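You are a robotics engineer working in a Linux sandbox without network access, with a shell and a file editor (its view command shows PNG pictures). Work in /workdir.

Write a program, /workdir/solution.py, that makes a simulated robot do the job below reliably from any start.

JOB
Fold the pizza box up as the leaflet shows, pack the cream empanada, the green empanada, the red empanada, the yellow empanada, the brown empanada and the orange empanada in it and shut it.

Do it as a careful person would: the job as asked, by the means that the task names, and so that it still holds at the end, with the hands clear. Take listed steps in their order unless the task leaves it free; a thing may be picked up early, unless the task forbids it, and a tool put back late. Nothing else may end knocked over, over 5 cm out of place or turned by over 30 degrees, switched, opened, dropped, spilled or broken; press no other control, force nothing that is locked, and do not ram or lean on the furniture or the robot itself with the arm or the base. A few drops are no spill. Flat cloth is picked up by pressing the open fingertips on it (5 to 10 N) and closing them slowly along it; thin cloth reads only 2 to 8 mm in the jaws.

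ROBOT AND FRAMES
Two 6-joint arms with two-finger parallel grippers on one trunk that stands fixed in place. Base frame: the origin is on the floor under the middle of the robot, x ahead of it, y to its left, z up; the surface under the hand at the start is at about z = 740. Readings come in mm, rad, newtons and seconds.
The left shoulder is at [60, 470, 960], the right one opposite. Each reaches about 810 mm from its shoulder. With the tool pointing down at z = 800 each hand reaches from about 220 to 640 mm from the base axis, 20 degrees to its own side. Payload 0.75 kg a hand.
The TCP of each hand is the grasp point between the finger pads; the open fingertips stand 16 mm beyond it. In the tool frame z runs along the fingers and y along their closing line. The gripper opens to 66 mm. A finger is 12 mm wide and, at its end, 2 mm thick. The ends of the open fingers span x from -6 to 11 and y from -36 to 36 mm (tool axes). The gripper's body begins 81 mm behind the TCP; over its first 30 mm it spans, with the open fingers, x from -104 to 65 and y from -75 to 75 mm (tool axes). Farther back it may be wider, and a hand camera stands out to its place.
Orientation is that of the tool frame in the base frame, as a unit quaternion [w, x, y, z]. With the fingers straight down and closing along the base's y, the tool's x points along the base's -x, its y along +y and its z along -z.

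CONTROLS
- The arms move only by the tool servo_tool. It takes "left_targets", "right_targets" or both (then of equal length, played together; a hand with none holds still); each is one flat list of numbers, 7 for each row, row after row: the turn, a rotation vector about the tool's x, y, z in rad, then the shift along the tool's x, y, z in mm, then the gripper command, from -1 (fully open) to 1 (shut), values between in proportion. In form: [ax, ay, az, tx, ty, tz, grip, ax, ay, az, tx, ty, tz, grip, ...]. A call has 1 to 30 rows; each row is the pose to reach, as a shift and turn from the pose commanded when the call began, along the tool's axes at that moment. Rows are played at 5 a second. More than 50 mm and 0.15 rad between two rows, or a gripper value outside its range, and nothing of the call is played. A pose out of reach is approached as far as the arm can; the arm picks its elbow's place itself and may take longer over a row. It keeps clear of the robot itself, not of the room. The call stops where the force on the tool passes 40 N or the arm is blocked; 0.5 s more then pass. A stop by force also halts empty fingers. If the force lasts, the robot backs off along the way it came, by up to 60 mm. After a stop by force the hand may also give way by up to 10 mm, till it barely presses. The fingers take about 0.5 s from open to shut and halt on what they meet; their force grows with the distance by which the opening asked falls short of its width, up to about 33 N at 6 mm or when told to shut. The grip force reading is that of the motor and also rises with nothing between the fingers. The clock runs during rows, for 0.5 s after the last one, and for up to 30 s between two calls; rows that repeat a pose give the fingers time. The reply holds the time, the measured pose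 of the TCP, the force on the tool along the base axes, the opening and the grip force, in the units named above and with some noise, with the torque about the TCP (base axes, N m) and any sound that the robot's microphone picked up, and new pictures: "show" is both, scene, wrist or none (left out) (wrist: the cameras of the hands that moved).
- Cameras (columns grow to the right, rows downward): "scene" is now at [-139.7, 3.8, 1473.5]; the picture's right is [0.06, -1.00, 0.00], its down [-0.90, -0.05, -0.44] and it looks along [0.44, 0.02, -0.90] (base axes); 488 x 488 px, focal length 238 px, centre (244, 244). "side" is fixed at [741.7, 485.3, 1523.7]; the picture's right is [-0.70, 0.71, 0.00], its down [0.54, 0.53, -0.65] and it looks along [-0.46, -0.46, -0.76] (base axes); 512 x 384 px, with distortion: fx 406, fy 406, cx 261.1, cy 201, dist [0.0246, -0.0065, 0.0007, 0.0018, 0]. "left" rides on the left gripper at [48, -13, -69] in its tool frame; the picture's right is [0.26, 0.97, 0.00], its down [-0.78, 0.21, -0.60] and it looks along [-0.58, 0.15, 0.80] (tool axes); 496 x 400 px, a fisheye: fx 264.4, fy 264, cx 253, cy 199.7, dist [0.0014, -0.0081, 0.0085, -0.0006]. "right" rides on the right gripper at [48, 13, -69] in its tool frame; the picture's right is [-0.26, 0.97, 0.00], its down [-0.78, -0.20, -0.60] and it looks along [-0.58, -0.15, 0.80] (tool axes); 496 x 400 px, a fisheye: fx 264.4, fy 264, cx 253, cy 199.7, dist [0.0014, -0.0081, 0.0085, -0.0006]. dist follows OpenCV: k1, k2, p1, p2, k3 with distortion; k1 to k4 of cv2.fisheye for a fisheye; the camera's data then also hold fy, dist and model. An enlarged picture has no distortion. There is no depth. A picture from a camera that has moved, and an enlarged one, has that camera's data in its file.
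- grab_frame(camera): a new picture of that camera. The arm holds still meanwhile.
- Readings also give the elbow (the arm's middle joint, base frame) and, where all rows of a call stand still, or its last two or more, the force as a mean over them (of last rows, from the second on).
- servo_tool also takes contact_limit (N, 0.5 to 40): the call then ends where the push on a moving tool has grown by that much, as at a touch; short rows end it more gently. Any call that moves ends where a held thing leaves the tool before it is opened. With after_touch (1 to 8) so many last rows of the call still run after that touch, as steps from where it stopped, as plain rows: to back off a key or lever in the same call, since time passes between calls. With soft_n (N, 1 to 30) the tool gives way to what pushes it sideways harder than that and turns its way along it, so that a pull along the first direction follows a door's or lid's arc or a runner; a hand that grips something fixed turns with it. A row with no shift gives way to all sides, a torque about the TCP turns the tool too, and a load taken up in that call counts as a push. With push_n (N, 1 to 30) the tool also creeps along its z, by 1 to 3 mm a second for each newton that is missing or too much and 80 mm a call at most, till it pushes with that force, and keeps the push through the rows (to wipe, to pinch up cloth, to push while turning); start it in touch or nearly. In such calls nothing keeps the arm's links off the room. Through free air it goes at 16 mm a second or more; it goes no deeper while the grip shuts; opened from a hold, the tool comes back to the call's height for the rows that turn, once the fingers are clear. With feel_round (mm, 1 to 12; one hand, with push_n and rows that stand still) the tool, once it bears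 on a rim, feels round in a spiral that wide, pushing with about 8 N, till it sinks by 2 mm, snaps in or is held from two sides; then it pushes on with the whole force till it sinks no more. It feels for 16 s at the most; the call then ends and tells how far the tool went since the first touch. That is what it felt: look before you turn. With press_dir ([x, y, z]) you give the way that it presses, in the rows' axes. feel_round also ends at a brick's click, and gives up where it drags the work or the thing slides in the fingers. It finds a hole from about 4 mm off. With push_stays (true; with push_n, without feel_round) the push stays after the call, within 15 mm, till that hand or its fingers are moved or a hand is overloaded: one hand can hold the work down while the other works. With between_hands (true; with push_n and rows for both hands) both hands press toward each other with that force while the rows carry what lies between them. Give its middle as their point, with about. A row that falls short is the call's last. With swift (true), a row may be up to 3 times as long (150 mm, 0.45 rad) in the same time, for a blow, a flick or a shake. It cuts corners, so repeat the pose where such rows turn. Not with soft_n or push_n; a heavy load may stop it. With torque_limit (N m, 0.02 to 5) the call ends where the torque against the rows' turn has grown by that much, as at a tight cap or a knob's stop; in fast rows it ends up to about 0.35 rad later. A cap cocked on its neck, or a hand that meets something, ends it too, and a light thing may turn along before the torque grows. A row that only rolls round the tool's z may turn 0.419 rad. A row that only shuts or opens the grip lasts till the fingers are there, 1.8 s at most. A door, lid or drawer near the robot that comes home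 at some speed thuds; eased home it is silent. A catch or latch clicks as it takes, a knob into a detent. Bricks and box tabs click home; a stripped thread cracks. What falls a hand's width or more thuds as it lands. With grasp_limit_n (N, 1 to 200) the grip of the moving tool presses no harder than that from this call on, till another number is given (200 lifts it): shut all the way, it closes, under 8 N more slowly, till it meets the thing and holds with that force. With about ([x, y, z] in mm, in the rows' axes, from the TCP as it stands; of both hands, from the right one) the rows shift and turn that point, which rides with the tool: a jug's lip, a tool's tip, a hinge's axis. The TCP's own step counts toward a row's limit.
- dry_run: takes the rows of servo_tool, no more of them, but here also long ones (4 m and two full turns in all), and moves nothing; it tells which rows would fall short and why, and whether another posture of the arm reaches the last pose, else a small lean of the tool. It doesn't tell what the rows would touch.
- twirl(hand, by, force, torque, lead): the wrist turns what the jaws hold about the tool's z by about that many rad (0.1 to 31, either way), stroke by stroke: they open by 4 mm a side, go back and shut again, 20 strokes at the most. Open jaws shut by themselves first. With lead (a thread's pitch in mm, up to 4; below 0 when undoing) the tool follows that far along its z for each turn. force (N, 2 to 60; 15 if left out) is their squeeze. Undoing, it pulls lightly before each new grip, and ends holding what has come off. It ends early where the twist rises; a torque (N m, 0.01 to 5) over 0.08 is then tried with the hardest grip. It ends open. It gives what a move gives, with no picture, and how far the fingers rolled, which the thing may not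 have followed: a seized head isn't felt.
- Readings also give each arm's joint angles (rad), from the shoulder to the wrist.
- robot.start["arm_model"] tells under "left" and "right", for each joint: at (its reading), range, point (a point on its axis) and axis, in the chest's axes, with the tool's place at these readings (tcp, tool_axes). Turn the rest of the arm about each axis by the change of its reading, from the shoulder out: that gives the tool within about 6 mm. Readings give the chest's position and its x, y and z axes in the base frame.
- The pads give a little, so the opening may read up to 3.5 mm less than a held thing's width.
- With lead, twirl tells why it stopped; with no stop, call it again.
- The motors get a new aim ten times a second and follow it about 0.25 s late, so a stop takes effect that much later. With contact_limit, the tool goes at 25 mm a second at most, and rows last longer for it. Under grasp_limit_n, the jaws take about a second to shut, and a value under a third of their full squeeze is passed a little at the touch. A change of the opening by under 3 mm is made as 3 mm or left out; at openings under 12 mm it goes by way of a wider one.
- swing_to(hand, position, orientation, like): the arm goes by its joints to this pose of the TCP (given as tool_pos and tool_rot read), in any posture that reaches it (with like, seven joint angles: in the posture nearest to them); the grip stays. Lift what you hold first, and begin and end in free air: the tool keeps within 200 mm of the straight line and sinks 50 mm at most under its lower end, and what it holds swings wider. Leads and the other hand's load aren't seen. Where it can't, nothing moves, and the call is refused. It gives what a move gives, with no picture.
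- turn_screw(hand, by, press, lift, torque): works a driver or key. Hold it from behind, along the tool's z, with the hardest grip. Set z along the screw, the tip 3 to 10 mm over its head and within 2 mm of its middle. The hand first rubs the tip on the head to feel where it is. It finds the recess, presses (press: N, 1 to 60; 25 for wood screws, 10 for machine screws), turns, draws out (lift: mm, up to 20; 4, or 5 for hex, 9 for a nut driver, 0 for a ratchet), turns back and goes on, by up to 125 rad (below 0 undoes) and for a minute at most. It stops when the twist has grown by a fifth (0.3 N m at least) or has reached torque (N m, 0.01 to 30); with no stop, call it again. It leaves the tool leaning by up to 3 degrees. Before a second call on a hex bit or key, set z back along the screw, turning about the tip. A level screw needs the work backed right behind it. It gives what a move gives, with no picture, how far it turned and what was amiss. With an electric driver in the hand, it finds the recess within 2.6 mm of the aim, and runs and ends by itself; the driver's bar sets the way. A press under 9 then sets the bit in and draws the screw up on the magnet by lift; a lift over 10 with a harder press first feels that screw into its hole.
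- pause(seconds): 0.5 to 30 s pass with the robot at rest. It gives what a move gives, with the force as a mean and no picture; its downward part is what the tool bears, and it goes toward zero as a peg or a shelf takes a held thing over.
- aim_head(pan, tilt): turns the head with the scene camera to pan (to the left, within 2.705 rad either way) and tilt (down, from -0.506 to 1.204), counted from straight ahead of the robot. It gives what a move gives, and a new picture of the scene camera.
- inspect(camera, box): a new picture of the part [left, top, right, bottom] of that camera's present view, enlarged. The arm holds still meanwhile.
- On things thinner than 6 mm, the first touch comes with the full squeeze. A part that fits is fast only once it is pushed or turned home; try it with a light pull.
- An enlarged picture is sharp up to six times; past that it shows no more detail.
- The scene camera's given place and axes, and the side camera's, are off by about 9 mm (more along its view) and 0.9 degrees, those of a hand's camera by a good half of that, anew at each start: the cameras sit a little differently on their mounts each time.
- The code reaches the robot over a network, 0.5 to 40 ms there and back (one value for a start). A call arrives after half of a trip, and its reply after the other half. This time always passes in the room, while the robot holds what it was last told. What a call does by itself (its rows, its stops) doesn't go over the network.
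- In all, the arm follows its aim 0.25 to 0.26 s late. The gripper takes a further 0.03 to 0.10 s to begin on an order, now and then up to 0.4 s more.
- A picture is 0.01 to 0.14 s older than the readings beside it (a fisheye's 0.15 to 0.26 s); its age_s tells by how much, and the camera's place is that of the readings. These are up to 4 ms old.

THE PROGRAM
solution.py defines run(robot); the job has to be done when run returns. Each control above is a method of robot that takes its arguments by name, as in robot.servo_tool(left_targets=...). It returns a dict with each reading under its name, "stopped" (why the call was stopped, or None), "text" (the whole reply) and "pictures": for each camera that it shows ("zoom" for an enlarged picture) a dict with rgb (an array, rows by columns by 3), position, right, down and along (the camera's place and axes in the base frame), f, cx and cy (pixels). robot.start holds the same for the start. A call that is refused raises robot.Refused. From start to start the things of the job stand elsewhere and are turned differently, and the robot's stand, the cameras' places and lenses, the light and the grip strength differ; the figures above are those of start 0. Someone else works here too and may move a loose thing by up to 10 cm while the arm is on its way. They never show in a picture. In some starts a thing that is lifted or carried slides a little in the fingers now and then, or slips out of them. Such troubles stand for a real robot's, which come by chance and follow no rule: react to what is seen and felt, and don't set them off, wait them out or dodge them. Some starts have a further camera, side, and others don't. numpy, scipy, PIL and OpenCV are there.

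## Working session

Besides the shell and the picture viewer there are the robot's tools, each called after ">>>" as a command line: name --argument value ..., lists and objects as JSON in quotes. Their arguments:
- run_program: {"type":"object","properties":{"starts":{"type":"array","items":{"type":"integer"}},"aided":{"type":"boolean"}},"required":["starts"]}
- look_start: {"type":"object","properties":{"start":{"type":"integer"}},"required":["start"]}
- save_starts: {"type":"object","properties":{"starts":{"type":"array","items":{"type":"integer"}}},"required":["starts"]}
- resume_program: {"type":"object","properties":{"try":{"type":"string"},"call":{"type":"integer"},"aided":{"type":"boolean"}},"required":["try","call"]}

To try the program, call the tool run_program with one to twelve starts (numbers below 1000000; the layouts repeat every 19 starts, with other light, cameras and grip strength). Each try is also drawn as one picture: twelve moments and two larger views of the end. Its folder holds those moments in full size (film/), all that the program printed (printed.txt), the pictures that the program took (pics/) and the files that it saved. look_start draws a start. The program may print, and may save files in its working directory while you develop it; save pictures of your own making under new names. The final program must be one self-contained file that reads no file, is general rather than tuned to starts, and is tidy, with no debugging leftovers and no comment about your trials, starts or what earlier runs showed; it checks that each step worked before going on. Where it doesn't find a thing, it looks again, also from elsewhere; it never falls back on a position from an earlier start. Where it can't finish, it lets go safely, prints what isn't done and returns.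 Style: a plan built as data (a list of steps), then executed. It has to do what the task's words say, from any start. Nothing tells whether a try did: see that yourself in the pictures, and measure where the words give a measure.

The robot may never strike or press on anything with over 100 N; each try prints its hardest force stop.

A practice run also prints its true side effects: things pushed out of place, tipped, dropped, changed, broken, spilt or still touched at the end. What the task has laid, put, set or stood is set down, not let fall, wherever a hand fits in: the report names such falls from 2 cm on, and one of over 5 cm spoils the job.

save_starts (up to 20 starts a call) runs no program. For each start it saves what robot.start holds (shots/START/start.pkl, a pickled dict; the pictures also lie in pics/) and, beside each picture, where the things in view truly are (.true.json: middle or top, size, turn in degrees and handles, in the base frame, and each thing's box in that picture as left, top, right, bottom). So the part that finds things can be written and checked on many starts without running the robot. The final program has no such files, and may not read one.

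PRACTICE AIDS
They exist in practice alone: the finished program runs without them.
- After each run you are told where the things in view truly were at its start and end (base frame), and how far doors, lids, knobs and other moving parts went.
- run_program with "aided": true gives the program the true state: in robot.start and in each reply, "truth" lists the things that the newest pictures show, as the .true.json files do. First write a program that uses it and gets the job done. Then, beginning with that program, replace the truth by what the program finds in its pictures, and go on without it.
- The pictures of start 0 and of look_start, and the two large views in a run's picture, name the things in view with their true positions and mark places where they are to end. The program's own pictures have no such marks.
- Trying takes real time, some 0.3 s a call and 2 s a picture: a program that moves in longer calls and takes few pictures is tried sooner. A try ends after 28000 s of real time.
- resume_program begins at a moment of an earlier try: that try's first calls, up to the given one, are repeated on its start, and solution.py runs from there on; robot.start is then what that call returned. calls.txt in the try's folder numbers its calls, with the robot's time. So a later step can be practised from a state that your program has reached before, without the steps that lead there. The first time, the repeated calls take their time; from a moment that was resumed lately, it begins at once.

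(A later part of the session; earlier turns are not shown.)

```bash
cd /workdir; cat src/b_see.py
```

```text
# ---------------------------------------------------------------- the blank: origin on its floor, y toward the front wall

# name: parent, a point of the crease, the way out from the crease, outline
PANELS = {
    'floor': (None, None, None, [(-101.4, -106.6), (101.4, -106.6), (101.4, 106.6), (-101.4, 106.6)]),
    'front': ('floor', (0, 106.6), 90, [(102, 106.6), (102, 154.7), (-102, 154.7), (-102, 106.6)]),
    'top': ('front', (0, 154.7), 90, [(99, 154.7), (99, 161.4), (-99, 161.4), (-99, 154.7)]),
    'inner': ('top', (0, 161.4), 90, [(99, 161.4), (96.5, 207.3), (-96.5, 207.3), (-99, 161.4)]),
    'back': ('floor', (0, -106.6), -90, [(102, -106.6), (102, -155), (-102, -155), (-102, -106.6)]),
    'lid': ('back', (0, -155), -90, [(97, -155), (97, -358), (-97, -358), (-97, -155)]),
    'flap': ('lid', (0, -358), -90, [(92.5, -358), (81, -398), (-81, -398), (-92.5, -358)]),
}
for _side, _e in (('far', 1), ('near', -1)):
    for _name, _parent, _point, _way, _outline in (
            ('side', 'floor', (101.4, 0), 90 - 90 * _e, [(101.4, 103.1), (149, 103.1), (149, -103.1), (101.4, -103.1)]),
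            ('front ear', _side + ' side', (0, 103.1), 90, [(105, 103.1), (105, 163), (138, 163), (148, 142), (148, 103.1)]),
            ('back ear', _side + ' side', (0, -103.1), -90, [(105, -103.1), (105, -158), (138, -158), (148, -139), (148, -103.1)]),
            ('wing', 'lid', (97, 0), 90 - 90 * _e, [(97, -161), (114, -171), (137, -204), (137, -337), (97, -351)])):
        PANELS[f'{_side} {_name}'] = (_parent, (_point[0] * _e, _point[1]), _way, [(x * _e, y) for x, y in _outline])


def panel_frames(angles):
    """The turn and shift that take each panel from the flat blank to its folded place."""
    frames = {'floor': (np.eye(3), np.zeros(3))}
    for name, (parent, point, way, _) in PANELS.items():
        if parent:
            (R, t), Q, p = frames[parent], turn(rz(way) @ -Y, angles.get(name, 0)), vec(*point, -CARD / 2)
            frames[name] = (R @ Q, R @ (p - Q @ p) + t)
    return frames


def lineage(name):
    return [name] + lineage(PANELS[name][0]) if name else []


def blank_pieces():
    """The creases, cut edges and slots in short pieces: the panel of each, the one across it, its middle and its run."""
    lines = [('floor', 'floor', (37.5 * e, 100), (74.5 * e, 100)) for e in (1, -1)]
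    for name, (parent, _, _, outline) in PANELS.items():
        if parent:
            lines.append((parent, name, outline[-1], outline[0]))
            for a, b in zip(outline, outline[1:]):
                middle = (vec(*a) + b) / 2
                if not any(p == name and abs((middle - q) @ rz(way)[:2, 0]) < .1 for p, q, way, _ in PANELS.values()):
                    lines.append((name, name, a, b))
    pieces = []
    for owner, other, a, b in lines:
        a, b = vec(*a, -CARD / 2), vec(*b, -CARD / 2)
        n = int(round(norm(b - a) / 12))
        pieces += [(owner, other, a + (b - a) * (i + .5) / n, (b - a) / n) for i in range(n)]
    return (np.array(column) for column in zip(*pieces))


OWNERS, OTHERS, MIDDLES, RUNS = blank_pieces()


def folded_pieces(frames):
    R, t = (np.array([frames[name][k] for name in OWNERS]) for k in (0, 1))
    return np.einsum('nij,nj->ni', R, MIDDLES) + t, np.einsum('nij,nj->ni', R, RUNS)


def hidden(points, eye, frames):
    """Which of the pieces lie behind another panel."""
    result = np.zeros(len(points), bool)
    for name, (R, t) in frames.items():
        a, e = ((p - t) @ R + Z * CARD / 2 for p in (points, eye))
        k = a[:, 2] / (a[:, 2] - e[2] + 1e-9)
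        outline = np.array(PANELS[name][3])
        run, to = np.roll(outline, -1, 0) - outline, (a + (e - a) * k[:, None])[:, None, :2] - outline
        side = run[:, 0] * to[..., 1] - run[:, 1] * to[..., 0]
        result |= (k * norm(e - a) > 2) & (k < 1) & ((side > 0).all(1) | (side < 0).all(1)) & (OWNERS != name) & (OTHERS != name)
    return result


# ---------------------------------------------------------------- pictures

WAYS = 16


def blurred(image, width):
    return cv2.GaussianBlur(image, (0, 0), width)


def disc(size):
    return cv2.getStructuringElement(cv2.MORPH_ELLIPSE, (size, size))


class View:
    def __init__(self, picture, shift=np.zeros(3)):
        self.camera, self.rgb = picture, np.ascontiguousarray(picture['rgb'])
        self.R = Rotation.from_matrix(np.array([picture[k] for k in ('right', 'down', 'along')]).T).as_matrix()
        self.p = np.array(picture['position'], float) + shift
        self.log = np.log(self.rgb.astype(np.float32) + 16)

    def pixels(self, points):
        camera = self.camera
        x, y, z = np.moveaxis((points - self.p) @ self.R, -1, 0)
        if camera.get('model') == 'fisheye':
            r = np.hypot(x, y) + 1e-9
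            t = np.arctan2(r, z)
            k = t * np.polyval([*camera['dist'][::-1], 1], np.minimum(t * t, 2)) / r
        else:
            k = 1 / np.maximum(z, 1)
        return np.stack([camera['cx'] + camera['f'] * x * k, camera['cy'] + camera.get('fy', camera['f']) * y * k], -1) - .5

    def sample(self, image, points):
        """What the image shows at these points of the room."""
        return cv2.remap(image, self.pixels(points).astype(np.float32), None, cv2.INTER_LINEAR)

    def lit(self):
        """Where the picture is not covered by the black robot."""
        light = blurred(self.rgb.max(2), 1)
        return cv2.morphologyEx((light > .42 * np.percentile(light, 70)).astype(np.float32), cv2.MORPH_CLOSE, disc(9))

    def lines(self):
        """How much each pixel looks like an edge or a crease: by tolerance (1, 2, 4, 8 and 16 pixels) and direction."""
        grey, tint = self.log.mean(2), self.log[..., 0] - self.log[..., 2]
        steps = [np.gradient(blurred(image, width) - blurred(image, 3.5)) for image, width in ((grey * 3.5, .9), (tint * 4, 1.3))]
        dips = [[np.gradient(g) for g in np.gradient(blurred(grey, width) * width ** 2 * gain)] for width, gain in ((1.1, 7), (2.6, 3))]
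        responses, (v, u) = [], np.mgrid[-12:13, -12:13]
        for way in np.arange(WAYS) * 180 / WAYS:
            s, c = cosd(way), -sind(way)
            kernel = np.exp(-(u * s - v * c) ** 2 / 60 - (u * c + v * s) ** 2 / .5)
            across = [s * dv + c * du for dv, du in steps] + [s * s * h[0][0] + 2 * s * c * h[0][1] + c * c * h[1][1] for h in dips]
            a, b, fine, wide = (cv2.filter2D(image.astype(np.float32), -1, kernel / kernel.sum()) for image in across)
            responses.append(np.maximum(np.abs(a) + np.abs(b), np.maximum(fine, wide)) ** 2)
        maps = [np.array(responses) / (blurred(cv2.dilate(np.max(responses, 0), disc(9)), 2) + .045 ** 2)]
        for size in (3, 3, 5, 9, 17):
            maps.append([blurred(cv2.dilate(np.minimum(image, 1), disc(size)), size / 5) for image in maps[-1]])
        return np.maximum(np.array(maps[1:]), .3 * (1 - self.lit))


def mount_error(view, pose):
    """How far the hand camera sits from its given place (tool axes), from the outline of the fingertips."""
    corners = np.array([(14.8, 9.5, -4), (10.5, .3, 15.6), (.3, 0, 16), (-3.5, 0, -4)]) + Y * pose.w / 2
    edges = np.array([np.linspace(a, b, 8)[1:-1] for a, b in zip(corners, corners[1:])])
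    edges = pose.p + np.concatenate([edges, edges * (1, -1, 1)]) @ pose.R.T
    at = view.pixels(edges)
    out = (at[:, -1] - at[:, 0])[:, ::-1] * (1, -1)
    within = np.repeat(view.pixels(pose.p + np.array([(6, e * (pose.w / 2 + 1), 6) for e in (1, -1)]) @ pose.R.T), 3, 0)
    out *= (np.sign(((at.mean(1) - within) * out).sum(1)) / norm(out))[:, None]
    best = np.zeros(3)
    for span, count, blur in ((20, 33, 2), (2.5, 21, .8)):
        grey = cv2.GaussianBlur(view.rgb.mean(2).astype(np.float32), (0, 0), blur)
        shifts = best + np.stack(np.meshgrid(*[np.linspace(-span, span, count)] * 3), -1).reshape(-1, 3)
        at = view.pixels(edges - (shifts @ pose.R.T)[:, None, None])
        inside, outside = (map_coordinates(grey, np.moveaxis(at + e * blur * out[:, None], -1, 0)[::-1], order=1) for e in (-1, 1))
        scores = np.sqrt(np.maximum(outside - inside, 0) / np.percentile(grey, 65)).mean(2)
        best, worst_edge = shifts[scores.mean(1).argmax()], scores[scores.mean(1).argmax()].min()
    return best, worst_edge


class Sketch:
    """The lines of the blank that one camera would see, were the blank at c with the axes B."""

    def __init__(self, view, c, B, angles, without=()):
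        frames, eye = panel_frames(angles), (view.p - c) @ B
        middle, run = folded_pieces(frames)
        at, ahead = (view.pixels(c + p @ B.T) for p in (middle, middle + run))
        wanted = np.isin(OWNERS, [name for name in PANELS if not set(lineage(name)) & set(without)])
        self.seen = wanted & ~hidden(middle, eye, frames) & ((at > 4) & (at < vec(*view.lit.shape[::-1]) - 5)).all(1)
        self.view, self.B, self.angles, self.middle = view, B, angles, middle[self.seen]
        self.points, at, along = c + self.middle @ B.T, at[self.seen], (ahead - at)[self.seen]
        self.way = np.round(bearing(along.T) / 180 * WAYS).astype(int) % WAYS
        self.normal = along[:, ::-1] * (-1, 1) / norm(along)[:, None]
        self.scale = np.maximum(view.camera['f'] / norm(self.middle - eye), .7)
        to = at[:, None] - at
        alike = (np.abs(self.normal @ self.normal.T) > .95) * np.exp(-((to * self.normal).sum(2) / self.scale / 4) ** 2)
        crowd = (alike * np.maximum(1 - np.abs((to * along).sum(2)) / norm(along) ** 2, 0)).sum(0)
        self.weight = np.minimum(norm(along) / self.scale / 12, 1) / crowd

    def read(self, at, tolerance):
        level = np.clip(np.round(np.log2(tolerance * self.scale)).astype(int), 0, 4)
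        u, v = np.moveaxis(np.clip(np.round(at).astype(int), 0, np.array(self.view.lit.shape[::-1]) - 1), -1, 0)
        return self.view.lines[level, self.way, v, u]

    def merit(self):
        return self.weight @ (self.read(self.view.pixels(self.points), 1.2) - .33)

    def match(self):
        weight = self.weight * self.view.sample(self.view.lit, self.points[None])[0]
        return weight @ self.read(self.view.pixels(self.points), 1.2) / (weight.sum() + 3)

    def align(self, pivot, loose, sigma, spent, tries, tolerances):
        """Draws the most promising of the tried changes to the picture's lines; returns the one that ends best."""
        bends = np.array([(folded_pieces(panel_frames({**self.angles, name: self.angles.get(name, 0) + 1}))[0][self.seen]
                           - self.middle) @ self.B.T for name in loose]).reshape(len(loose), *self.points.shape)

        def pixels(changes):
            Q = Rotation.from_rotvec(changes[:, 3:6], degrees=True).as_matrix()
            return self.view.pixels((self.points - pivot + np.tensordot(changes[:, 6:], bends, 1)) @ Q.transpose(0, 2, 1)
                                    + pivot + changes[:, None, :3])

        def merit(changes, tolerance):
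            return self.read(pixels(changes), tolerance) @ self.weight - .4 * (((changes + spent) / sigma) ** 2).sum(1)
        J = ((pixels(np.eye(len(sigma))) - self.view.pixels(self.points)) * self.normal).sum(2) / self.scale
        tries = tries[np.argsort(-np.concatenate([merit(part, tolerances[0]) for part in np.array_split(tries, 8)]))[:40]]
        for tolerance in np.repeat(tolerances, 3):
            at = pixels(tries)
            low, middle, high = (self.read(at + self.normal * (e * tolerance * self.scale)[:, None], tolerance) ** 2 for e in (-1.3, 0, 1.3))
            weight = self.weight * (low + middle + high) / (low + middle + high + .3) / (tolerance ** 2 + 2)
            H = (J * weight[:, None]) @ J.T + np.diag(sigma ** -2.)
            pull = (weight * 1.6 * tolerance * (high - low) / (low + middle + high + .01)) @ J.T - (tries + spent) / sigma ** 2
            tries = tries + np.linalg.solve(H, pull[..., None])[..., 0]
        return tries[merit(tries, tolerances[-1]).argmax()]


def fit_blank(view, c, B, angles, pivot, spread, loose, without=(), count=1200):
    """Moves and folds the model till it matches the picture.

    spread is the doubt in the pose (three shifts, three turns about the pivot), loose that in single creases."""
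    sigma = vec(*spread, *loose.values())
    spent, tries = 0 * sigma, np.random.default_rng(0).normal(size=(count, len(sigma))) * sigma
    for tolerances in ((10, 5, 2.5, 1.2)[spread[0] < 8:], (2.5, 1.2)):
        change = Sketch(view, c, B, angles, without).align(pivot, loose, sigma, spent, tries, tolerances)
        spent, tries, Q = spent + change, tries[:16] / np.maximum(sigma, 4), expr(np.radians(change[3:6]))
        c, B = pivot + Q @ (c - pivot) + change[:3], Q @ B
        angles = {**angles, **{name: angles.get(name, 0) + more for name, more in zip(loose, change[6:])}}
    return c, B, angles
```

```bash
cd /workdir; cat src/c_box.py
```

```text
# ---------------------------------------------------------------- the box as it is known

class Box:
    """Where the blank lies and how its creases stand."""

    def __init__(self, rig, site):
        self.rig, self.site, self.angles = rig, site, {}
        self.tilts, self.twists = {}, {}

    def site_for(self, arm):
        return Site(self.site.origin, self.site.axes, self.tilts.get(arm.name, np.eye(3)))

    def look(self, arm, spread, loose=None, reaches=(24, 7, 3)):
        """Fits the blank to a new picture of this hand's camera; tells whether it matched."""
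        view, site, tip = arm.view(), self.site_for(arm), arm.now().tip()
        fit = fit_blank(view, tip + site.tilt @ (site.origin - tip), site.tilt @ site.axes, self.angles, tip,
                        vec(*spread), loose or {}, reaches)
        if fit is None or fit['match'].mean() < .33:
            return False
        twist = self.twists.setdefault(arm.name, bearing(site.axes.T @ fit['B'][:, 0]))
        axes = rz(bearing(fit['B'][:, 0]) - twist)
        self.tilts[arm.name], self.angles = fit['B'] @ axes.T, fit['angles']
        self.site = Site(tip - axes @ ((tip - fit['c']) @ fit['B']), axes, self.tilts[arm.name])
        return True

    def sight(self, arm, at, R, loose=None, swing=None):
        """Finds the blank from high above a place on it, with the tool turned as it will work there."""
        for back, high in ((50, 170), (100, 210), (0, 130)):
            pose = self.site_for(arm).pose(vec(*at, high) + R[:, 0] * (1, 1, 0) * back, R, OPEN)
            if swing is not None:
                arm.swing(pose, swing)
                swing = None
            arm.go(pose, free=True)
            if self.look(arm, (10, 10, 5, 2.5, 2.5, 3), loose):
                return
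        raise Stuck('the box is not to be seen where it was')

    def drag(self, arm, at, to):
        """Presses on the card at one of its points and slides that point to a place on the table."""
        R = rz(bearing(self.site.world(vec(*at, 0)) - arm.points[0]) - bearing(self.site.axes[:, 0])) @ DOWN
        self.sight(arm, at, R, swing=arm.ease([self.site.pose(vec(*at, 150), R, OPEN)])[1])
        site, start = self.site, vec(*at, 0)
        end = site.local(to) * (1, 1, 0)
        pull = unit(end - start) * 5 - Z * 12
        arm.go(site.pose(start + Z * 10, R, 20), free=True)
        arm.go(site.pose(start, R, 20), *(site.pose(p, R, 20, force=pull) for p in (start, end)),
               site.pose(end, R, 20, force=-2 * Z), site.pose(end + Z * 70, R, 20), step=12, free=True)
        lever, shift = start - vec(0, -90, 0), end - start
        axes = site.axes @ rz(np.degrees(np.cross(lever, shift)[2] / (lever @ lever + 250 ** 2)))
        self.site = Site(site.world(end) - axes @ start, axes, site.tilt)
        self.sight(arm, at, R)

    def hold(self, at, force=20, lean=35):
        """Presses the blank down with the left hand, which leans to its own side."""
        arm, site = self.rig.left, self.site_for(self.rig.left)
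        def pose(z, press=0): return site.pose((*at, z), rx(-lean) @ rz(-90) @ DOWN, 20, force=(0, 0, -press))
        arm.swing(pose(130))
        arm.go(pose(20), free=True, grasp_limit_n=200)
        arm.go(arm.touch(pose(8, force)))

    def release(self):
        arm = self.rig.left
        here = arm.goal
        arm.go(*(Pose(here.p + shift, here.R, here.w) for shift in (Z * 5, vec(0, 30, 110), vec(-30, 150, 200))), free=True)

    def slide_to(self, x, y, yaw=0, near=12):
        """Drags the blank by its two ends in turn till it lies at this place."""
        arm, goal = self.rig.right, Site(vec(x, y, TABLE + CARD), rz(yaw))
        for _ in range(10):
            turned = wrap(bearing(self.site.axes[:, 0]) - yaw)
            if norm((self.site.origin - goal.origin)[:2]) < near and abs(turned) < 3.5:
                return
            choices = []
            for at in [vec(u, v, 0) for u in (-45, 0, 45) for v in (65, 0, -70, -200, -250, -300)]:
                ends = [site.world(at) for site in (self.site, goal)]
                if all(p[0] > 270 and norm((p - arm.points[0])[:2]) < 570 for p in ends):
                    lever, shift = self.site.axes @ (at - vec(0, -90, 0)), (ends[1] - ends[0]) * (1, 1, 0)
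                    left = turned + np.degrees(np.cross(lever, shift)[2] / (lever @ lever + 250 ** 2))
                    off = norm((ends[1] - rz(yaw + left) @ at - goal.origin)[:2])
                    choices.append((abs(left) + off / 60 + abs(at[0]) / 200, tuple(at[:2]), ends[1]))
            if not choices:
                break
            self.drag(arm, *min(choices, key=lambda choice: choice[0])[1:])
        raise Stuck('the blank could not be slid into reach')


# ---------------------------------------------------------------- raising a flap that lies on the table

# name: place on the crease, way out, width
FLAPS = {'far side': ((101.4, 0), 0, 47.6), 'near side': ((-101.4, 0), 180, 47.6), 'far wing': ((97, -270), 0, 40),
         'near wing': ((-97, -270), 180, 40), 'flap': ((0, -358), -90, 40), 'top': ((0, 154.7), 90, 52.6),
         'front': ((0, 106.6), 90, 54.8)}


class Flap:
    """Folds with one hand: one fingertip holds the card down inside the crease, the other works on the flap's edge."""

    def __init__(self, box, name):
        self.box, self.arm, self.name = box, box.rig.right, name
        self.place, self.way, self.width = FLAPS[name]
        self.last, self.edge = {'top': 'inner', 'front': 'top'}.get(name, name), self.place + self.width * rz(self.way)[:2, 0]
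        self.tall, self.level = 35 * (name == 'front'), -2.6
        self.site, self.drift, choices = box.site_for(self.arm).sub((*self.place, 0), self.way), None, []
        for self.inner in (1, -1):
            for self.cant in (9, -9, 20, -20):
                ease, posture = self.arm.ease([self.pose(0, lean, 46) for lean in range(-3, 47, 7)])
                choices.append((min(ease, .35) + .01 * ease - .003 * abs(self.cant), self.inner, self.cant, posture))
        ease, self.inner, self.cant, self.posture = max(choices, key=lambda choice: choice[0])
        if ease < -.1:
            raise Stuck(f'the {name} is out of reach')

    def attitude(self, lean):
        """The tool is canted and skewed a little so that the lowest corner of the outer finger leads."""
        return ry(-lean) @ rz(-9 * np.sign(self.cant)) @ rx(self.cant) @ rz(90 * self.inner) @ DOWN

    def pose(self, inside, lean, w, press=0, pull=0, moment=0, jaw=None, z=0):
        return self.site.pose((-inside, 0, z + 5 * abs(sind(self.cant))), self.attitude(lean), w, self.inner,
                              (-pull, 0, -press), (0, -moment, 0), jaw)

    def sight(self, doubt):
        loose = {name: doubt for name in ((self.name, 'inner') if self.name == 'top' else (self.name,))}
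        self.box.sight(self.arm, self.place, rz(self.way) @ self.attitude(0), loose, self.posture)
        self.site, self.posture = self.box.site.sub((*self.place, 0), self.way), None
        R, t = panel_frames(self.box.angles)[self.last]
        out, _, rise = (R @ vec(*self.edge, -CARD / 2) + t - vec(*self.place, -CARD / 2)) @ rz(self.way)
        self.width = np.hypot(out, rise)
        return bearing((out, rise))

    def hover(self, inside, z):
        self.arm.go(self.pose(inside, 0, OPEN, z=z), free=True, grasp_limit_n=200)
        self.box.look(self.arm, (4, 4, 4, 1, 1, .7), reaches=(12, 5, 3))
        self.site = self.box.site.sub((*self.place, 0), self.way)

    def settle(self, pose):
        """Takes the place where the inner fingertip has come to rest as the place that this pose meant."""
        shift = self.arm.now().tip(self.inner) - pose.tip(self.inner)
        self.site.origin, self.arm.goal = self.site.origin + shift, pose.moved(shift)

    def land(self, inside, lean):
        self.arm.go(self.pose(inside, lean, OPEN, z=7), free=True)
        self.arm.stick = .5
        for z in range(0, -18, -3):
            self.arm.go(self.pose(inside, lean, OPEN, 13, z=z), step=5)
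            if self.arm.force()[2] > 8:
                break
        self.settle(self.pose(inside, lean, OPEN, 13))

    def lean(self):
        across = (self.arm.now().R[:, 1] * -self.inner) @ self.site.tilt @ self.site.axes
        return bearing(across[::2]) - bearing((self.attitude(0)[:, 1] * -self.inner)[::2])

    def rehearse(self, inside):
        """Rolls the hand on its pressed inner fingertip till the outer one bears on the table.

        That tells how the reading drifts per degree of roll, and the lean at which both fingertips touch."""
        arm, leans, places = self.arm, [], []
        self.land(inside, 24)
        for lean in (21, 14, 7, 3, -1, -4, -7, -10):
            arm.go(self.pose(inside, lean, OPEN, 22), turn_step=3.5, rows=2)
            if lean > 0:
                leans, places = leans + [self.lean()], places + [arm.now().tip(self.inner)]
                self.settle(arm.goal)
                continue
            self.drift, upright = np.polyfit(leans, places, 1)
            lifted = (arm.now().tip(self.inner) - upright - self.drift * self.lean())[2]
            if lifted > 1.2:
                self.level = self.lean() + np.degrees(lifted / OPEN)
                print('    level %.1f' % self.level, self.drift)
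                break

    def stroke(self, angle):
        """Pinches the flap's edge and rolls the hand inward, so that the edge is carried up on the pad."""
        arm, n = self.arm, self.width
        rise = n * sind(angle)
        inside = np.sqrt(59 ** 2 - rise ** 2) - n * cosd(angle)
        def span(roll): return inside * cosd(roll) + np.sqrt(max(n * n - (rise + inside * sind(roll)) ** 2, 1)) - 2 * sind(roll)
        self.hover(inside, 25 + rise + self.tall)
        if self.drift is None:
            self.rehearse(inside)
            self.site.origin = self.site.origin + self.drift * (self.level - 3)
        else:
            self.land(inside, 0)
        level = self.level
        arm.go(self.pose(inside, level, OPEN, 14), self.pose(inside, level + .3, span(0) + 4, 24, 3), rows=2)
        level += np.clip(self.level + .2 - self.lean(), -1, 1)
        arm.go(self.pose(inside, level + .3, span(0) - 1, 24, 4, jaw=span(0) - 3), rows=3)
        arm.goal = self.pose(inside, level + .3, arm.now().w, 24, 4, jaw=span(0) - 3)
        base = self.site.origin + (arm.now().tip(self.inner) - arm.goal.tip(self.inner)) * (1, 1, 0)
        first = slack = asked = arm.now().w - span(0)
        press, pull, done = 24, 4, .3
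        self.log = 'd%.0f l%.1f w%.1f g%.0f' % (inside, self.lean() - self.level, first, arm.grip())

        def rolled(roll):
            self.site.origin = base + self.drift * roll
            return self.pose(inside, level + roll, span(roll) + slack, press, pull, min(.6, roll / 20), span(roll) + asked - squeeze)
        stages = (((3, 7), (6.5, 7), (9, 11), (13, 11), (18, 11), (24, 9), (30, 7), (36, 6), (42, 5)) if angle < 8 else
                  ((4, 6), (10, 7), (17, 7), (24, 6), (30, 5), (36, 5), (42, 5)))
        for roll, squeeze in stages:
            force = (arm.force() - arm.rub() + arm.rub(rolled(done), rolled(roll))) @ self.site.axes
            press += np.clip(30 - force[2], -8, 8 if done < 5 else 3)
            pull += np.clip(10 - force[0], -5, 4 if done < 5 else 2)
            stopped = arm.go(*map(rolled, np.linspace(done + .3, roll, 5 if roll == 9 else 3)), jaw_step=70)
            slack = arm.now().w - span(roll)
            self.log += ' |%.0f w%.0f g%.0f F%.0f,%.0f' % (roll, slack - first, arm.grip(), *(arm.force() @ self.site.axes)[::2])
            if stopped or slack < first - 14 or (arm.grip() < 3 and roll < 20):
                break
            if arm.grip() < (18 if squeeze > 9 else 6 if roll < 20 else 0):
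                asked = min(asked, slack)
            done = roll
        self.let_go(inside, level + roll)
        return max(angle, .6 * (angle + done) - 8)

    def flatten(self, angle, end):
        """Closes the jaws over a flap that stands high enough to slide up the pad, and leans in to press it flat."""
        arm, n = self.arm, self.width
        inside = 60 - n * cosd(angle) - angle / 15
        flat = end > 170 and inside > n + 4.5
        inside, end = min(n + 7 if flat else 38, inside), min(end, 155 if flat else 165)
        self.hover(inside, 12 + n * sind(angle) + self.tall)
        self.land(inside, 0)
        base, way, drift = self.site.origin, [], np.zeros(3) if self.drift is None else self.drift
        for fold in np.linspace(angle, end, 21):
            lean = np.clip(fold - 45, 0, 42) if self.tall else np.clip((fold - 65) * .8, 0, 40)
            self.site.origin = base + drift * lean
            on_edge = n * sind(fold - lean) > inside * sind(lean) and fold - lean < 90
            w = inside * cosd(lean) + n * cosd(fold - lean) if on_edge else 0
            w = min(max(w, inside * sind(fold) / sind(fold - lean) * (fold - lean > 45)), OPEN)
            way.append(self.pose(inside, lean, w - 3 * (fold < 80), 22, 8))
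        self.log = 'flatten d%.0f' % inside
        for part in (way[:7], way[7:14], way[14:]):
            stopped = arm.go(*part)
            self.log += ' |w%.0f/%.0f g%.0f F%.0f,%.0f' % (arm.now().w, arm.goal.w, arm.grip(), *(arm.force() @ self.site.axes)[::2])
            if stopped:
                break
        if flat and not stopped:
            for lean in (25, 15, 5):
                self.site.origin = base + drift * lean
                arm.go(self.pose(inside, lean, 21, 24, 3), show='wrist')
                self.log += ' |%s F%.0f,%.0f' % (self.box.rig.true(self.name), *(arm.force() @ self.site.axes)[::2])
        self.let_go(inside, lean)
        return max(angle, min(.53 * end, 45 + inside))

    def let_go(self, inside, lean):
        arm = self.arm
        self.settle(self.pose(inside, lean, arm.now().w, 11, jaw=arm.goal.jaw))
        arm.stick, top = 1, self.width + 15 + self.tall
        lean = max(lean, 25) if arm.now().w < 30 else lean
        arm.go(self.pose(inside, lean, min(OPEN, arm.now().w + 15), 11), self.pose(inside, lean * .4, OPEN, 8),
               self.pose(inside, 0, OPEN, z=3), self.pose(inside, 0, OPEN, z=top), jaw_step=7, turn_step=7, free=True)

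    def fold(self, wanted, end, rounds=14):
        """Works the crease till the flap stays at the wanted angle or more."""
        angle = self.sight(1)
        for _ in range(rounds):
            if angle > wanted:
                return
            expected = self.stroke(max(angle, 0)) if angle < 24 else self.flatten(angle, end)
            for name in ('top', 'inner') if self.name == 'top' else (self.name,):
                self.box.angles[name] = expected / (2 if self.name == 'top' else 1)
            angle = self.sight(9)
            print('   ', self.name, self.log, '=> %.0f' % angle, self.box.rig.n, [self.box.rig.true(k) for k in ('front', 'top', 'inner')] if self.name in ('top', 'front') else '')
        raise Stuck(f'the {self.name} does not stay up')


# ---------------------------------------------------------------- turning an ear in

class Ear:
    """One fingertip holds the floor down beside the side wall; the other sweeps the ear round its upright crease."""

    ANCHOR = vec(85, 65, 0)
    SWEEP = ((30, 66), (50, 66), (70, 66), (85, 60), (100, 50), (110, 39), (120, 28), (126, 18), (130, 9))

    def __init__(self, box, name):
        self.box, self.arm, self.name, self.side = box, box.rig.right, name, name.split()[0] + ' side'
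        self.mirror = vec(1 if 'far' in name else -1, 1 if 'front' in name else -1, 1)
        self.anchor, self.site, choices = self.ANCHOR * self.mirror, box.site_for(self.arm), []
        for self.inner in (1, -1):
            ease, posture = self.arm.ease([self.pose(*to) for to in self.SWEEP])
            facing = self.attitude(30)[:, 0] @ (self.mirror * Y)
            choices.append((min(ease, .3) + .1 * facing, self.inner, posture))
        self.ease, self.inner, self.posture = max(choices, key=lambda choice: choice[0])

    def attitude(self, way, lean=7):
        return rz(bearing(rz(way)[:, 0] * self.mirror)) @ ry(-lean) @ rz(90 * self.inner) @ DOWN

    def pose(self, way, w, press=0, z=0):
        return self.site.pose(self.anchor + Z * z, self.attitude(way), w, self.inner, (0, 0, -press))

    def sight(self, doubt):
        self.box.sight(self.arm, self.anchor[:2], self.attitude(60, 0), {self.name: doubt, self.side: 4}, self.posture)
        self.site, self.posture = self.box.site, None
        return self.box.angles[self.name]

    def fold(self, wanted):
        arm, angle = self.arm, self.sight(2)
        for _ in range(3):
            if angle > wanted:
                return
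            way = self.SWEEP[0 if angle < 15 else 1 if angle < 35 else 2:]
            arm.go(self.pose(*way[0], z=70), self.pose(*way[0], z=7), free=True, grasp_limit_n=200)
            arm.go(self.pose(*way[0], 10), self.pose(*way[0], 22), step=5)
            shift = arm.now().tip(self.inner) - arm.goal.tip(self.inner)
            self.site, arm.goal = Site(self.site.origin + shift, self.site.axes, self.site.tilt), arm.goal.moved(shift)
            log = 'land %s' % (shift @ self.site.axes)
            for part in (way[1:-6], way[-6:-4], way[-4:-2], way[-2:]):
                arm.go(*[self.pose(*to, 22) for to in part], jaw_step=4, turn_step=4, show='wrist')
                log += ' |%s,%s w%.0f g%.0f F%s' % (self.box.rig.true(self.name), self.box.rig.true(self.side), arm.now().w, arm.grip(), np.round(arm.force() @ self.site.axes))
            arm.go(self.pose(115, 35, 14), self.pose(85, OPEN, 14), self.pose(85, OPEN, z=4), self.pose(85, OPEN, z=80), jaw_step=8, free=True)
            self.box.angles[self.name] = 75
            angle = self.sight(10)
            print('   ', self.name, log, '=> seen %.0f true %s' % (angle, self.box.rig.true(self.name)))
        raise Stuck(f'the {self.name} does not stay in')



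class Tuck(Ear):
    """Folds a turned-in ear flat against its wall; the holding fingertip stands beyond the ear's end."""

    ANCHOR = vec(39, 86, 0)
    SWEEP = tuple((bearing(v), norm(v)) for v in (vec(62.4 - r * sind(a), 17.1 + r * cosd(a)) for a, r in zip(range(40, 180, 15), np.linspace(41, 46, 10))))

    def fold(self, wanted):
        arm, angle = self.arm, self.sight(2)
        way = self.SWEEP
        arm.go(self.pose(*way[0], z=70), self.pose(*way[0], z=7), free=True, grasp_limit_n=200)
        arm.go(self.pose(*way[0], 10), self.pose(*way[0], 20), step=5)
        shift = arm.now().tip(self.inner) - arm.goal.tip(self.inner)
        self.site, arm.goal = Site(self.site.origin + shift, self.site.axes, self.site.tilt), arm.goal.moved(shift)
        log = 'land %s' % (shift @ self.site.axes)
        for part in (way[1:4], way[4:6], way[6:8], way[8:9], way[9:], way[8:5:-1], way[5:1:-1]):
            arm.go(*[self.pose(*to, 20) for to in part], jaw_step=5, turn_step=5, show='wrist')
            log += ' |%s,%s w%.0f g%.0f F%s' % (self.box.rig.true(self.name), self.box.rig.true(self.side), arm.now().w, arm.grip(), np.round(arm.force() @ self.site.axes))
        arm.go(self.pose(*way[2], z=4), self.pose(*way[2], z=80), free=True)
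        angle = self.sight(10)
        print('   ', self.name, log, '=> seen %.0f true %s %s' % (angle, self.box.rig.true(self.name), self.box.rig.true(self.side)))
```

```bash
cd /workdir; cat src/d_lock.py; cat dev/hooks.py
```

```text
# ---------------------------------------------------------------- work for both hands

FRONT, BACK = vec(0, 106.6, 0), vec(0, -106.6, -CARD / 2)


class Helper:
    """The left hand at the front wall. Its places are counted outward and upward from the wall's crease."""

    def __init__(self, box):
        self.box, self.arm = box, box.rig.left
        self.site = box.site_for(self.arm).sub(FRONT)
        for self.lean in range(36, 60, 4):
            if self.arm.ease([self.pose(-14, z, 0) for z in (25, 70)])[0] > .15:
                break
        R = rx(-self.lean - 8) @ DOWN
        box.sight(self.arm, (-40, 150), R, swing=self.arm.ease([self.site.pose((-40, 45, 170), R, OPEN)])[1])
        self.site = box.site.sub(FRONT)

    def pose(self, out, z, w, push=0, press=0, tipped=0, lean=0):
        Q, hinge, R = rx(tipped), BACK - FRONT, ry(-20) @ rx(-max(lean, self.lean + tipped / 2)) @ DOWN
        return self.site.pose(hinge + Q @ (vec(-45, out, z) - hinge), R, w, 1, Q @ vec(0, -push, -press))

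    def tip(self):
        return self.site.local(self.arm.now().tip(1))

    def stand_wall(self, out, push):
        self.arm.go(self.pose(70, 90, OPEN), self.pose(70, 28, OPEN), free=True, grasp_limit_n=200)
        self.arm.go(self.pose(45, 26, OPEN), self.pose(out, 30, OPEN, push), step=5)
        tr('stand', (self.arm, self.tip()))

    def hold(self):
        """Pushes the wall nearly upright with the lower finger, then bears on its turned-over part with the upper."""
        out, w, z = 15, 38 / cosd(self.lean), 58 - 38 * sind(self.lean) / cosd(self.lean)
        self.stand_wall(out, 5)
        for press in (0, 4, 8, 8):
            out += np.clip(3 + self.tip()[2] / 9 - self.tip()[1], -4, 6)
            self.arm.go(self.pose(out, z, w, 5 - press / 2, press), step=4, jaw_step=5, rows=2)
            tr('hold %.0f' % out, (self.arm, self.tip()))

    def tip_tray(self, angle, anchor):
        """Pushes the wall against the ears and swings the whole tray up about the back crease, and most of the way back."""
        self.stand_wall(2, 10)
        self.arm.go(*[self.pose(0, 32, OPEN, 10, tipped=a) for a in (*np.linspace(5, angle, 8), *np.linspace(angle, 24, 6))], step=10)
        tr('tip', (self.arm, self.tip()))
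        self.arm.go(self.pose(0, 32, OPEN, 3, tipped=20))
        anchor.lift()
        tr('unanchored', (self.arm, self.tip()))
        self.arm.go(*[self.pose(0, 32, OPEN, tipped=a) for a in (14, 7, 0)], self.pose(40, 35, OPEN), step=6, free=True)
        tr('down', (self.arm, self.tip()))

    def over_ridge(self):
        self.arm.go(self.pose(30, 40, OPEN), self.pose(30, 80, 40), self.pose(-15, 62, 0, lean=46), free=True)
        self.arm.go(self.pose(-15, 46, 0, 1, 6, lean=46), step=5)

    def press_ridge(self, force):
        self.arm.bear(self.pose(-15, self.tip()[2], 0, force / 8, force, lean=46))
        tr('ridge', (self.arm, self.tip()))

    def hold_floor(self):
        self.arm.go(self.pose(20, 130, 0), self.pose(-80, 70, 0), self.pose(-86, 20, 0), free=True)
        self.arm.bear(self.arm.touch(self.pose(-86, 10, 0, 0, 22)))
        tr('floor', (self.arm, self.tip()))

    def leave_floor(self):
        self.arm.go(self.pose(-86, 15, 0), step=4)
        self.arm.go(self.pose(-80, 70, 0), self.pose(120, 150, 0), free=True)

    def hold_corner(self):
        self.site = self.site.sub((-10, 0, 0))
        self.arm.go(self.pose(10, 100, 0, lean=46), self.pose(-8, 66, 0, lean=46), free=True)
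        tr('above', (self.arm, self.tip()))
        self.box.site = self.site.sub(vec(10, 0, 0) - FRONT)
        print(self.box.look(self.arm, (6, 6, 6, 1.5, 1.5, 1), reaches=(14, 5, 3)))
        self.site = self.box.site.sub(FRONT - vec(10, 0, 0))
        tr('looked', (self.arm, self.tip()))
        pose = self.arm.touch(self.pose(-8, 60, 0, 5, 26, lean=46))
        tr('touched', (self.arm, self.tip()))
        self.arm.bear(pose)
        tr('corner', (self.arm, self.tip()))

    def back_up(self):
        self.arm.go(self.pose(25, 90, 0), self.pose(25, 36, 0), self.pose(8, 36, 0), step=20, free=True)

    def leave(self):
        _, out, z = self.tip()
        w = self.arm.now().w
        self.arm.go(self.pose(out + 3, z + 8, w), self.pose(50, z + 30, w), self.pose(120, 150, OPEN), free=True)


class Anchor:
    """The right hand's fingertips hold the blank down, the hand leaning away from the front wall."""

    def __init__(self, box, at):
        self.arm, self.at = box.rig.right, at
        box.sight(self.arm, at, DOWN, swing=self.arm.ease([box.site.pose((*at, 170), DOWN, OPEN)])[1])
        self.site = box.site
        self.arm.go(self.pose(80), self.pose(20), free=True, grasp_limit_n=200)
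        self.arm.go(self.arm.touch(self.pose(8, 24)))

    def pose(self, z, press=0):
        return self.site.pose((*self.at, z), rx(20) @ DOWN, 6, -1, (0, 0, -press))

    def lift(self):
        self.arm.go(self.pose(0), self.pose(12), step=3)
        self.arm.go(self.pose(100), free=True)


class Roll:
    """The right hand rolls the front wall over the ears and squeezes it till its tabs click into the floor."""

    def __init__(self, box, site):
        self.rig, self.arm, self.site = box.rig, box.rig.right, site.sub(FRONT)

    def pose(self, out, z, w, press=0, pull=0, lean=0, jaw=None):
        return self.site.pose((62, out, z), rx(lean) @ DOWN, w, -1, (0, pull, -press), jaw=jaw)

    def tip(self):
        return self.site.local(self.arm.now().tip(-1))

    def free_ears(self):
        """Lifts the inner wall off the ears, so that they spring back against the front wall."""
        self.arm.go(self.pose(-75, 90, OPEN, lean=42), self.pose(-70, 27, OPEN, lean=42), free=True, grasp_limit_n=200)
        self.arm.go(*[self.pose(*at, OPEN, lean=42) for at in ((-36, 27), (-30, 50), (-22, 72))], step=6)
        tr('lifted', (self.arm, self.tip()))
        self.arm.go(self.pose(-70, 85, OPEN, lean=42), step=6, free=True)
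        tr('freed', (self.arm, self.tip()))

    def turn_down(self):
        arm = self.arm
        arm.go(self.pose(-70, 90, 46), self.pose(-32, 72, 46), free=True, grasp_limit_n=200)
        arm.go(self.pose(-32, 52, 46, 8, 2), step=4)
        for press, pull in ((18, 5), (25, 7), (27, 10), (27, 3), (27, 12), (27, 0), (27, 12), (27, 5)):
            z = self.tip()[2]
            if z < 40:
                break
            arm.go(self.pose(3 - np.sqrt(35 ** 2 - (55 - z) ** 2), z - 1, 44, press, pull), rows=4)
            tr('press', (arm, self.tip()))
        else:
            return False
        for jaw in (32, 22, 12, 0):
            w = max(jaw, 9)
            arm.go(self.pose(3 - w, 17, w, jaw=jaw), rows=3, carrying=True)
            tr('pinch', (arm, self.tip()))
        self.rig.call('pause', seconds=1.5)
        return 5 < arm.now().w < 14

    def seat(self):
        """Rolls the pinch inward, which draws the inner wall down, and eases it."""
        arm, (_, out, z) = self.arm, self.tip()
        for lean in (6, 12, 3):
            arm.go(self.pose(out, z - lean / 3, 9, lean=lean, jaw=0), rows=3)
            tr('seat', (arm, self.tip()))

    def let_go(self):
        _, out, z = self.tip()
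        self.arm.go(self.pose(out - 3, z, 16), self.pose(out - 12, z, 34), rows=4)
        tr('ease', (self.arm, self.tip()))
        self.arm.go(self.pose(out - 12, 70, 34), self.pose(-60, 130, OPEN), free=True)

    def press_home(self):
        out = self.site.local(self.arm.now().tip())[1]
        self.arm.go(self.pose(out - 20, 30, 40), self.pose(out - 20, 70, 40), self.pose(out - 4, 66, 0), free=True)
        self.arm.go(self.arm.touch(self.pose(out - 4, 55, 0, 28)))
        tr('home', (self.arm, self.tip()))
        self.arm.go(self.pose(out - 4, 70, 0), self.pose(-60, 130, OPEN), free=True)


class Lid:
    """The right hand's lower finger gets under the lid's end and carries it round its two creases."""

    def __init__(self, box, site):
        self.arm, self.site = box.rig.right, site

    def pose(self, back, lid=0, off=0, push=0, press=0):
        angle = back + lid
        lean = np.interp(angle, (8, 30, 90, 180), (45, 65, 65, 20))
        R, t = panel_frames({'back': back, 'lid': lid})['lid']
        corner, under = R @ vec(-20, -358, -CARD) + t, rx(-max(angle, 90 - lean))
        tip = corner + under @ vec(0, 30, -off)
        return self.site.pose((*tip[:2], max(tip[2], 6)), rx(lean) @ DOWN, OPEN, -1, R @ vec(0, push, press))

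    def get_under(self, back):
        under = self.pose(back, off=12)
        beside = under.moved(-80 * under.R[:, 2])
        high = beside.moved(Z * 60)
        self.arm.go(Pose(vec(*self.arm.goal.p[:2], max(high.p[2], self.arm.goal.p[2])), self.arm.goal.R, OPEN), high, beside,
                    under, turn_step=7, free=True, grasp_limit_n=200)
        tr('under', (self.arm, self.site.local(self.arm.now().tip(-1))))

    def sweep(self, *way):
        for part in way:
            self.arm.go(self.pose(*part), step=12)
            tr('sweep %s' % (part,), (self.arm, self.site.local(self.arm.now().tip(-1))), keys=('top', 'back', 'lid', 'flap', 'far wing', 'near wing', 'near side'))

    def stand(self, back):
        self.get_under(back)
        self.sweep(*[(a,) for a in np.linspace(back, 90, 6)], (90, 18), (90, 36), (80, 28), (60, 20), (40, 12), (30, 0))
        beside = self.pose(30).moved(self.site.axes @ (-70 * Y))
        self.arm.go(beside, beside.moved(Z * 130), self.site.pose((0, -80, 260), DOWN, OPEN), turn_step=7, free=True)

    def corner(self, gap, behind, w, lean, pull=0, press=0):
        """One fingertip on the nearly shut lid, so far behind its front crease, the other ahead of the flap."""
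        at = BACK + Z * 48.4 + rx(gap) @ vec(45, 203 - behind, CARD / 2)
        return self.site.pose(at, rx(-lean) @ DOWN, w, -1, (0, -pull, -press))

    def tuck(self):
        for part in ((30, 28, OPEN, -15), (16, 28, OPEN, 2), (16, 28, OPEN, 14), (16, 37, 57, 16, 8), (16, 46, 47, 18, 17), (12, 46, 47, 20, 17, 3),
                     (7, 46, 47, 22, 15, 6), (5, 46, 52, 10, 0, 8), (2, 46, 56, -10, 0, 12), (0, 46, 56, -20, 0, 15)):
            self.arm.go(self.corner(*part), step=6, rows=3, carrying=True, show='wrist')
            tr('tuck %s' % (part,), (self.arm, self.site.local(self.arm.now().tip(-1))), keys=('top', 'back', 'lid', 'flap', 'near wing'))

# ---- development hooks
import pickle, os, time
np.set_printoptions(precision=1, suppress=True, linewidth=190)
TRUE = {'far side': 'left side', 'near side': 'right side', 'far wing': 'left lid wing', 'near wing': 'right lid wing', 'flap': 'lid flap', 'front': 'front wall', 'top': 'wall top', 'inner': 'inner wall', 'back': 'back wall', 'lid': 'lid',
        'far front ear': 'left front ear', 'near front ear': 'right front ear', 'far back ear': 'left back ear', 'near back ear': 'right back ear'}
_init, _call, _fit = Rig.__init__, Rig.call, fit_blank
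def _note(s, r):
    s.n += 1
    if s.n:
        for l in r['text'].split('\n'):
            if not l.startswith(('time:', 'left_', 'right_', 'chest', 'head pan', 'right joints allow', 'left joints allow', 'stops so far', 'a new picture')) and 'right_tool_pos' in r and l.strip(): print(f'  [{s.n}]', l[:130])
    for t in r.get('truth') or []: s.truth[t['name']] = dict(t, n=s.n)
    if r.get('truth'): s.things = r['truth']
    return r
def _rig_init(s, robot):
    global RIG
    if 'arm_model' not in robot.start: robot.start['arm_model'] = pickle.load(open('/workdir/shots/0/start.pkl', 'rb'))['arm_model']
    RIG = s; s.n = -1; s.truth = {}; s.fits = []; _note(s, robot.start); _init(s, robot)
Rig.__init__ = _rig_init
Rig.call = lambda s, tool, **k: _note(s, _call(s, tool, **k))
def _true(s, name):
    t = s.truth.get('pizza box ' + TRUE[name]); return None if t is None else '%.0f%s' % (t['now'], '' if t['n'] == s.n else "'")
Rig.true = _true
def truesite(s):
    b = s.truth['pizza box']; return Site(vec(*b['centre'][:2], 743), rz(b['yaw'] - 180))
def brief(s):
    b = s.truth.get('pizza box'); out = '' if b is None else '%s %s%s ' % ([int(v) for v in b['centre']], int(b['yaw'] % 360 - 180), '' if b['n'] == s.n else '(old)')
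    return out + ' '.join('%s=%s' % (''.join(w[0] for w in k.split()) if ' ' in k else k, s.true(k)) for k in TRUE if s.true(k) and abs(float(s.true(k).strip("'"))) > 2)
def fit_blank(view, *a):
    r = _fit(view, *a); pickle.dump((view.camera, view.p, a, r, RIG.truth), open(f'fit_{RIG.n}.pkl', 'wb'))
    if r is None or r['match'].mean() < .38: print('  [%d] weak fit' % RIG.n, r and (len(r['seen']), round(r['match'].mean(), 2)))
    return r
def _plain(v):
    if isinstance(v, (Pose, Site)): return ('#', type(v).__name__, {k: _plain(x) for k, x in vars(v).items()})
    if isinstance(v, (list, tuple)): return type(v)(_plain(x) for x in v)
    if isinstance(v, dict): return {k: _plain(x) for k, x in v.items()}
    return v
def _back(v):
    if isinstance(v, tuple) and len(v) == 3 and isinstance(v[0], str) and v[0] == '#':
        o = object.__new__(globals()[v[1]]); vars(o).update(_back(v[2])); return o
    if isinstance(v, (list, tuple)): return type(v)(_back(x) for x in v)
    if isinstance(v, dict): return {k: _back(x) for k, x in v.items()}
    return v
def save(rig, box, tag=''):
    pickle.dump((rig.n, rig.truth, [_plain({k: v for k, v in vars(o).items() if k != 'rig'}) for o in (rig.left, rig.right, box)]), open(f'state_{rig.n}.pkl', 'wb')); print('SAVED', rig.n, tag, brief(rig))
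def restore(robot, run, n):
    import glob
    rig = Rig(robot); box = Box(rig, ROOM); rig.n, rig.truth, parts = pickle.load(open(glob.glob(f'/workdir/runs/{run}*/state_{n}.pkl')[0], 'rb'))
    for o, p in zip((rig.left, rig.right, box), parts): vars(o).update(_back(p))
    return rig, box
def scene(rig, pan=-.5, tilt=1.1): rig.call('aim_head', pan=pan, tilt=tilt); return brief(rig)
def zoom(rig, p, size=70, cam='scene'):
    v = View(rig.call('grab_frame', camera=cam)['pictures'][cam]); u = v.pixels(np.array(p, float))
    rig.call('inspect', camera=cam, box=[int(u[0] - size), int(u[1] - size), int(u[0] + size), int(u[1] + size)])
_look = Box.look
def _aided_look(s, arm, *a, **k):
    view = arm.view(); r = s.rig; s.prior = (dict(s.angles), s.site)
    if 'pizza box' in r.truth:
        t = truesite(r); last = getattr(s, 'lasttrue', None)
        if last is not None: s.site = Site(t.world(last.local(s.lastsite.origin)), t.axes @ last.axes.T @ s.lastsite.axes, s.site.tilt)
        s.lasttrue = t
    def true_angles(): return {n: r.truth['pizza box ' + m]['now'] for n, m in TRUE.items() if 'pizza box ' + m in r.truth}
    s.angles.update(true_angles()); arm.view = lambda: view
    try: ok = _look(s, arm, *a, **k)
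    finally: del arm.view
    s.angles.update(true_angles()); s.lastsite = s.site; return ok
def aided(): Box.look = _aided_look
def tr(tag, *arms, keys=('front','top','inner','far front ear','near front ear','far side','near side','back','lid')):
    r = RIG; r.call('grab_frame', camera='scene'); b = r.truth.get('pizza box')
    print('   ', r.n, tag, '|', ' '.join(str(r.true(k)) for k in keys), brief(r)[:19], b and b['tilt'], *['| %s w%.0f g%.0f F%s' % (np.round(v), a.now().w, a.grip(), np.round(a.force())) for a, v in arms])
def resync(rig, box, n):
    rig.n = n
    for a in (rig.left, rig.right):
        j = a.goal.jaw; a.goal = a.now(); a.goal.jaw = j; a.lead = np.zeros(6); a.swing(a.goal)
    rig.call('grab_frame', camera='scene'); t = truesite(rig); box.site = Site(t.world(box.lasttrue.local(box.lastsite.origin)), t.axes @ box.lasttrue.axes.T @ box.lastsite.axes, box.site.tilt)
    box.lasttrue, box.lastsite = t, box.site
    box.angles.update({k: rig.truth['pizza box ' + m]['now'] for k, m in TRUE.items() if 'pizza box ' + m in rig.truth}); print('resync', brief(rig))
def trueback(r):
    t = r.truth['pizza box lid']; c = truesite(r).local(vec(*t['centre']))
    def err(b):
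        R, p = panel_frames({'back': b, 'lid': t['now']})['lid']; return norm((R @ vec(0, -256.5, -1.5) + p - c)[1:])
    b = min(np.arange(-5, 100, .5), key=err); return b, err(b)
```

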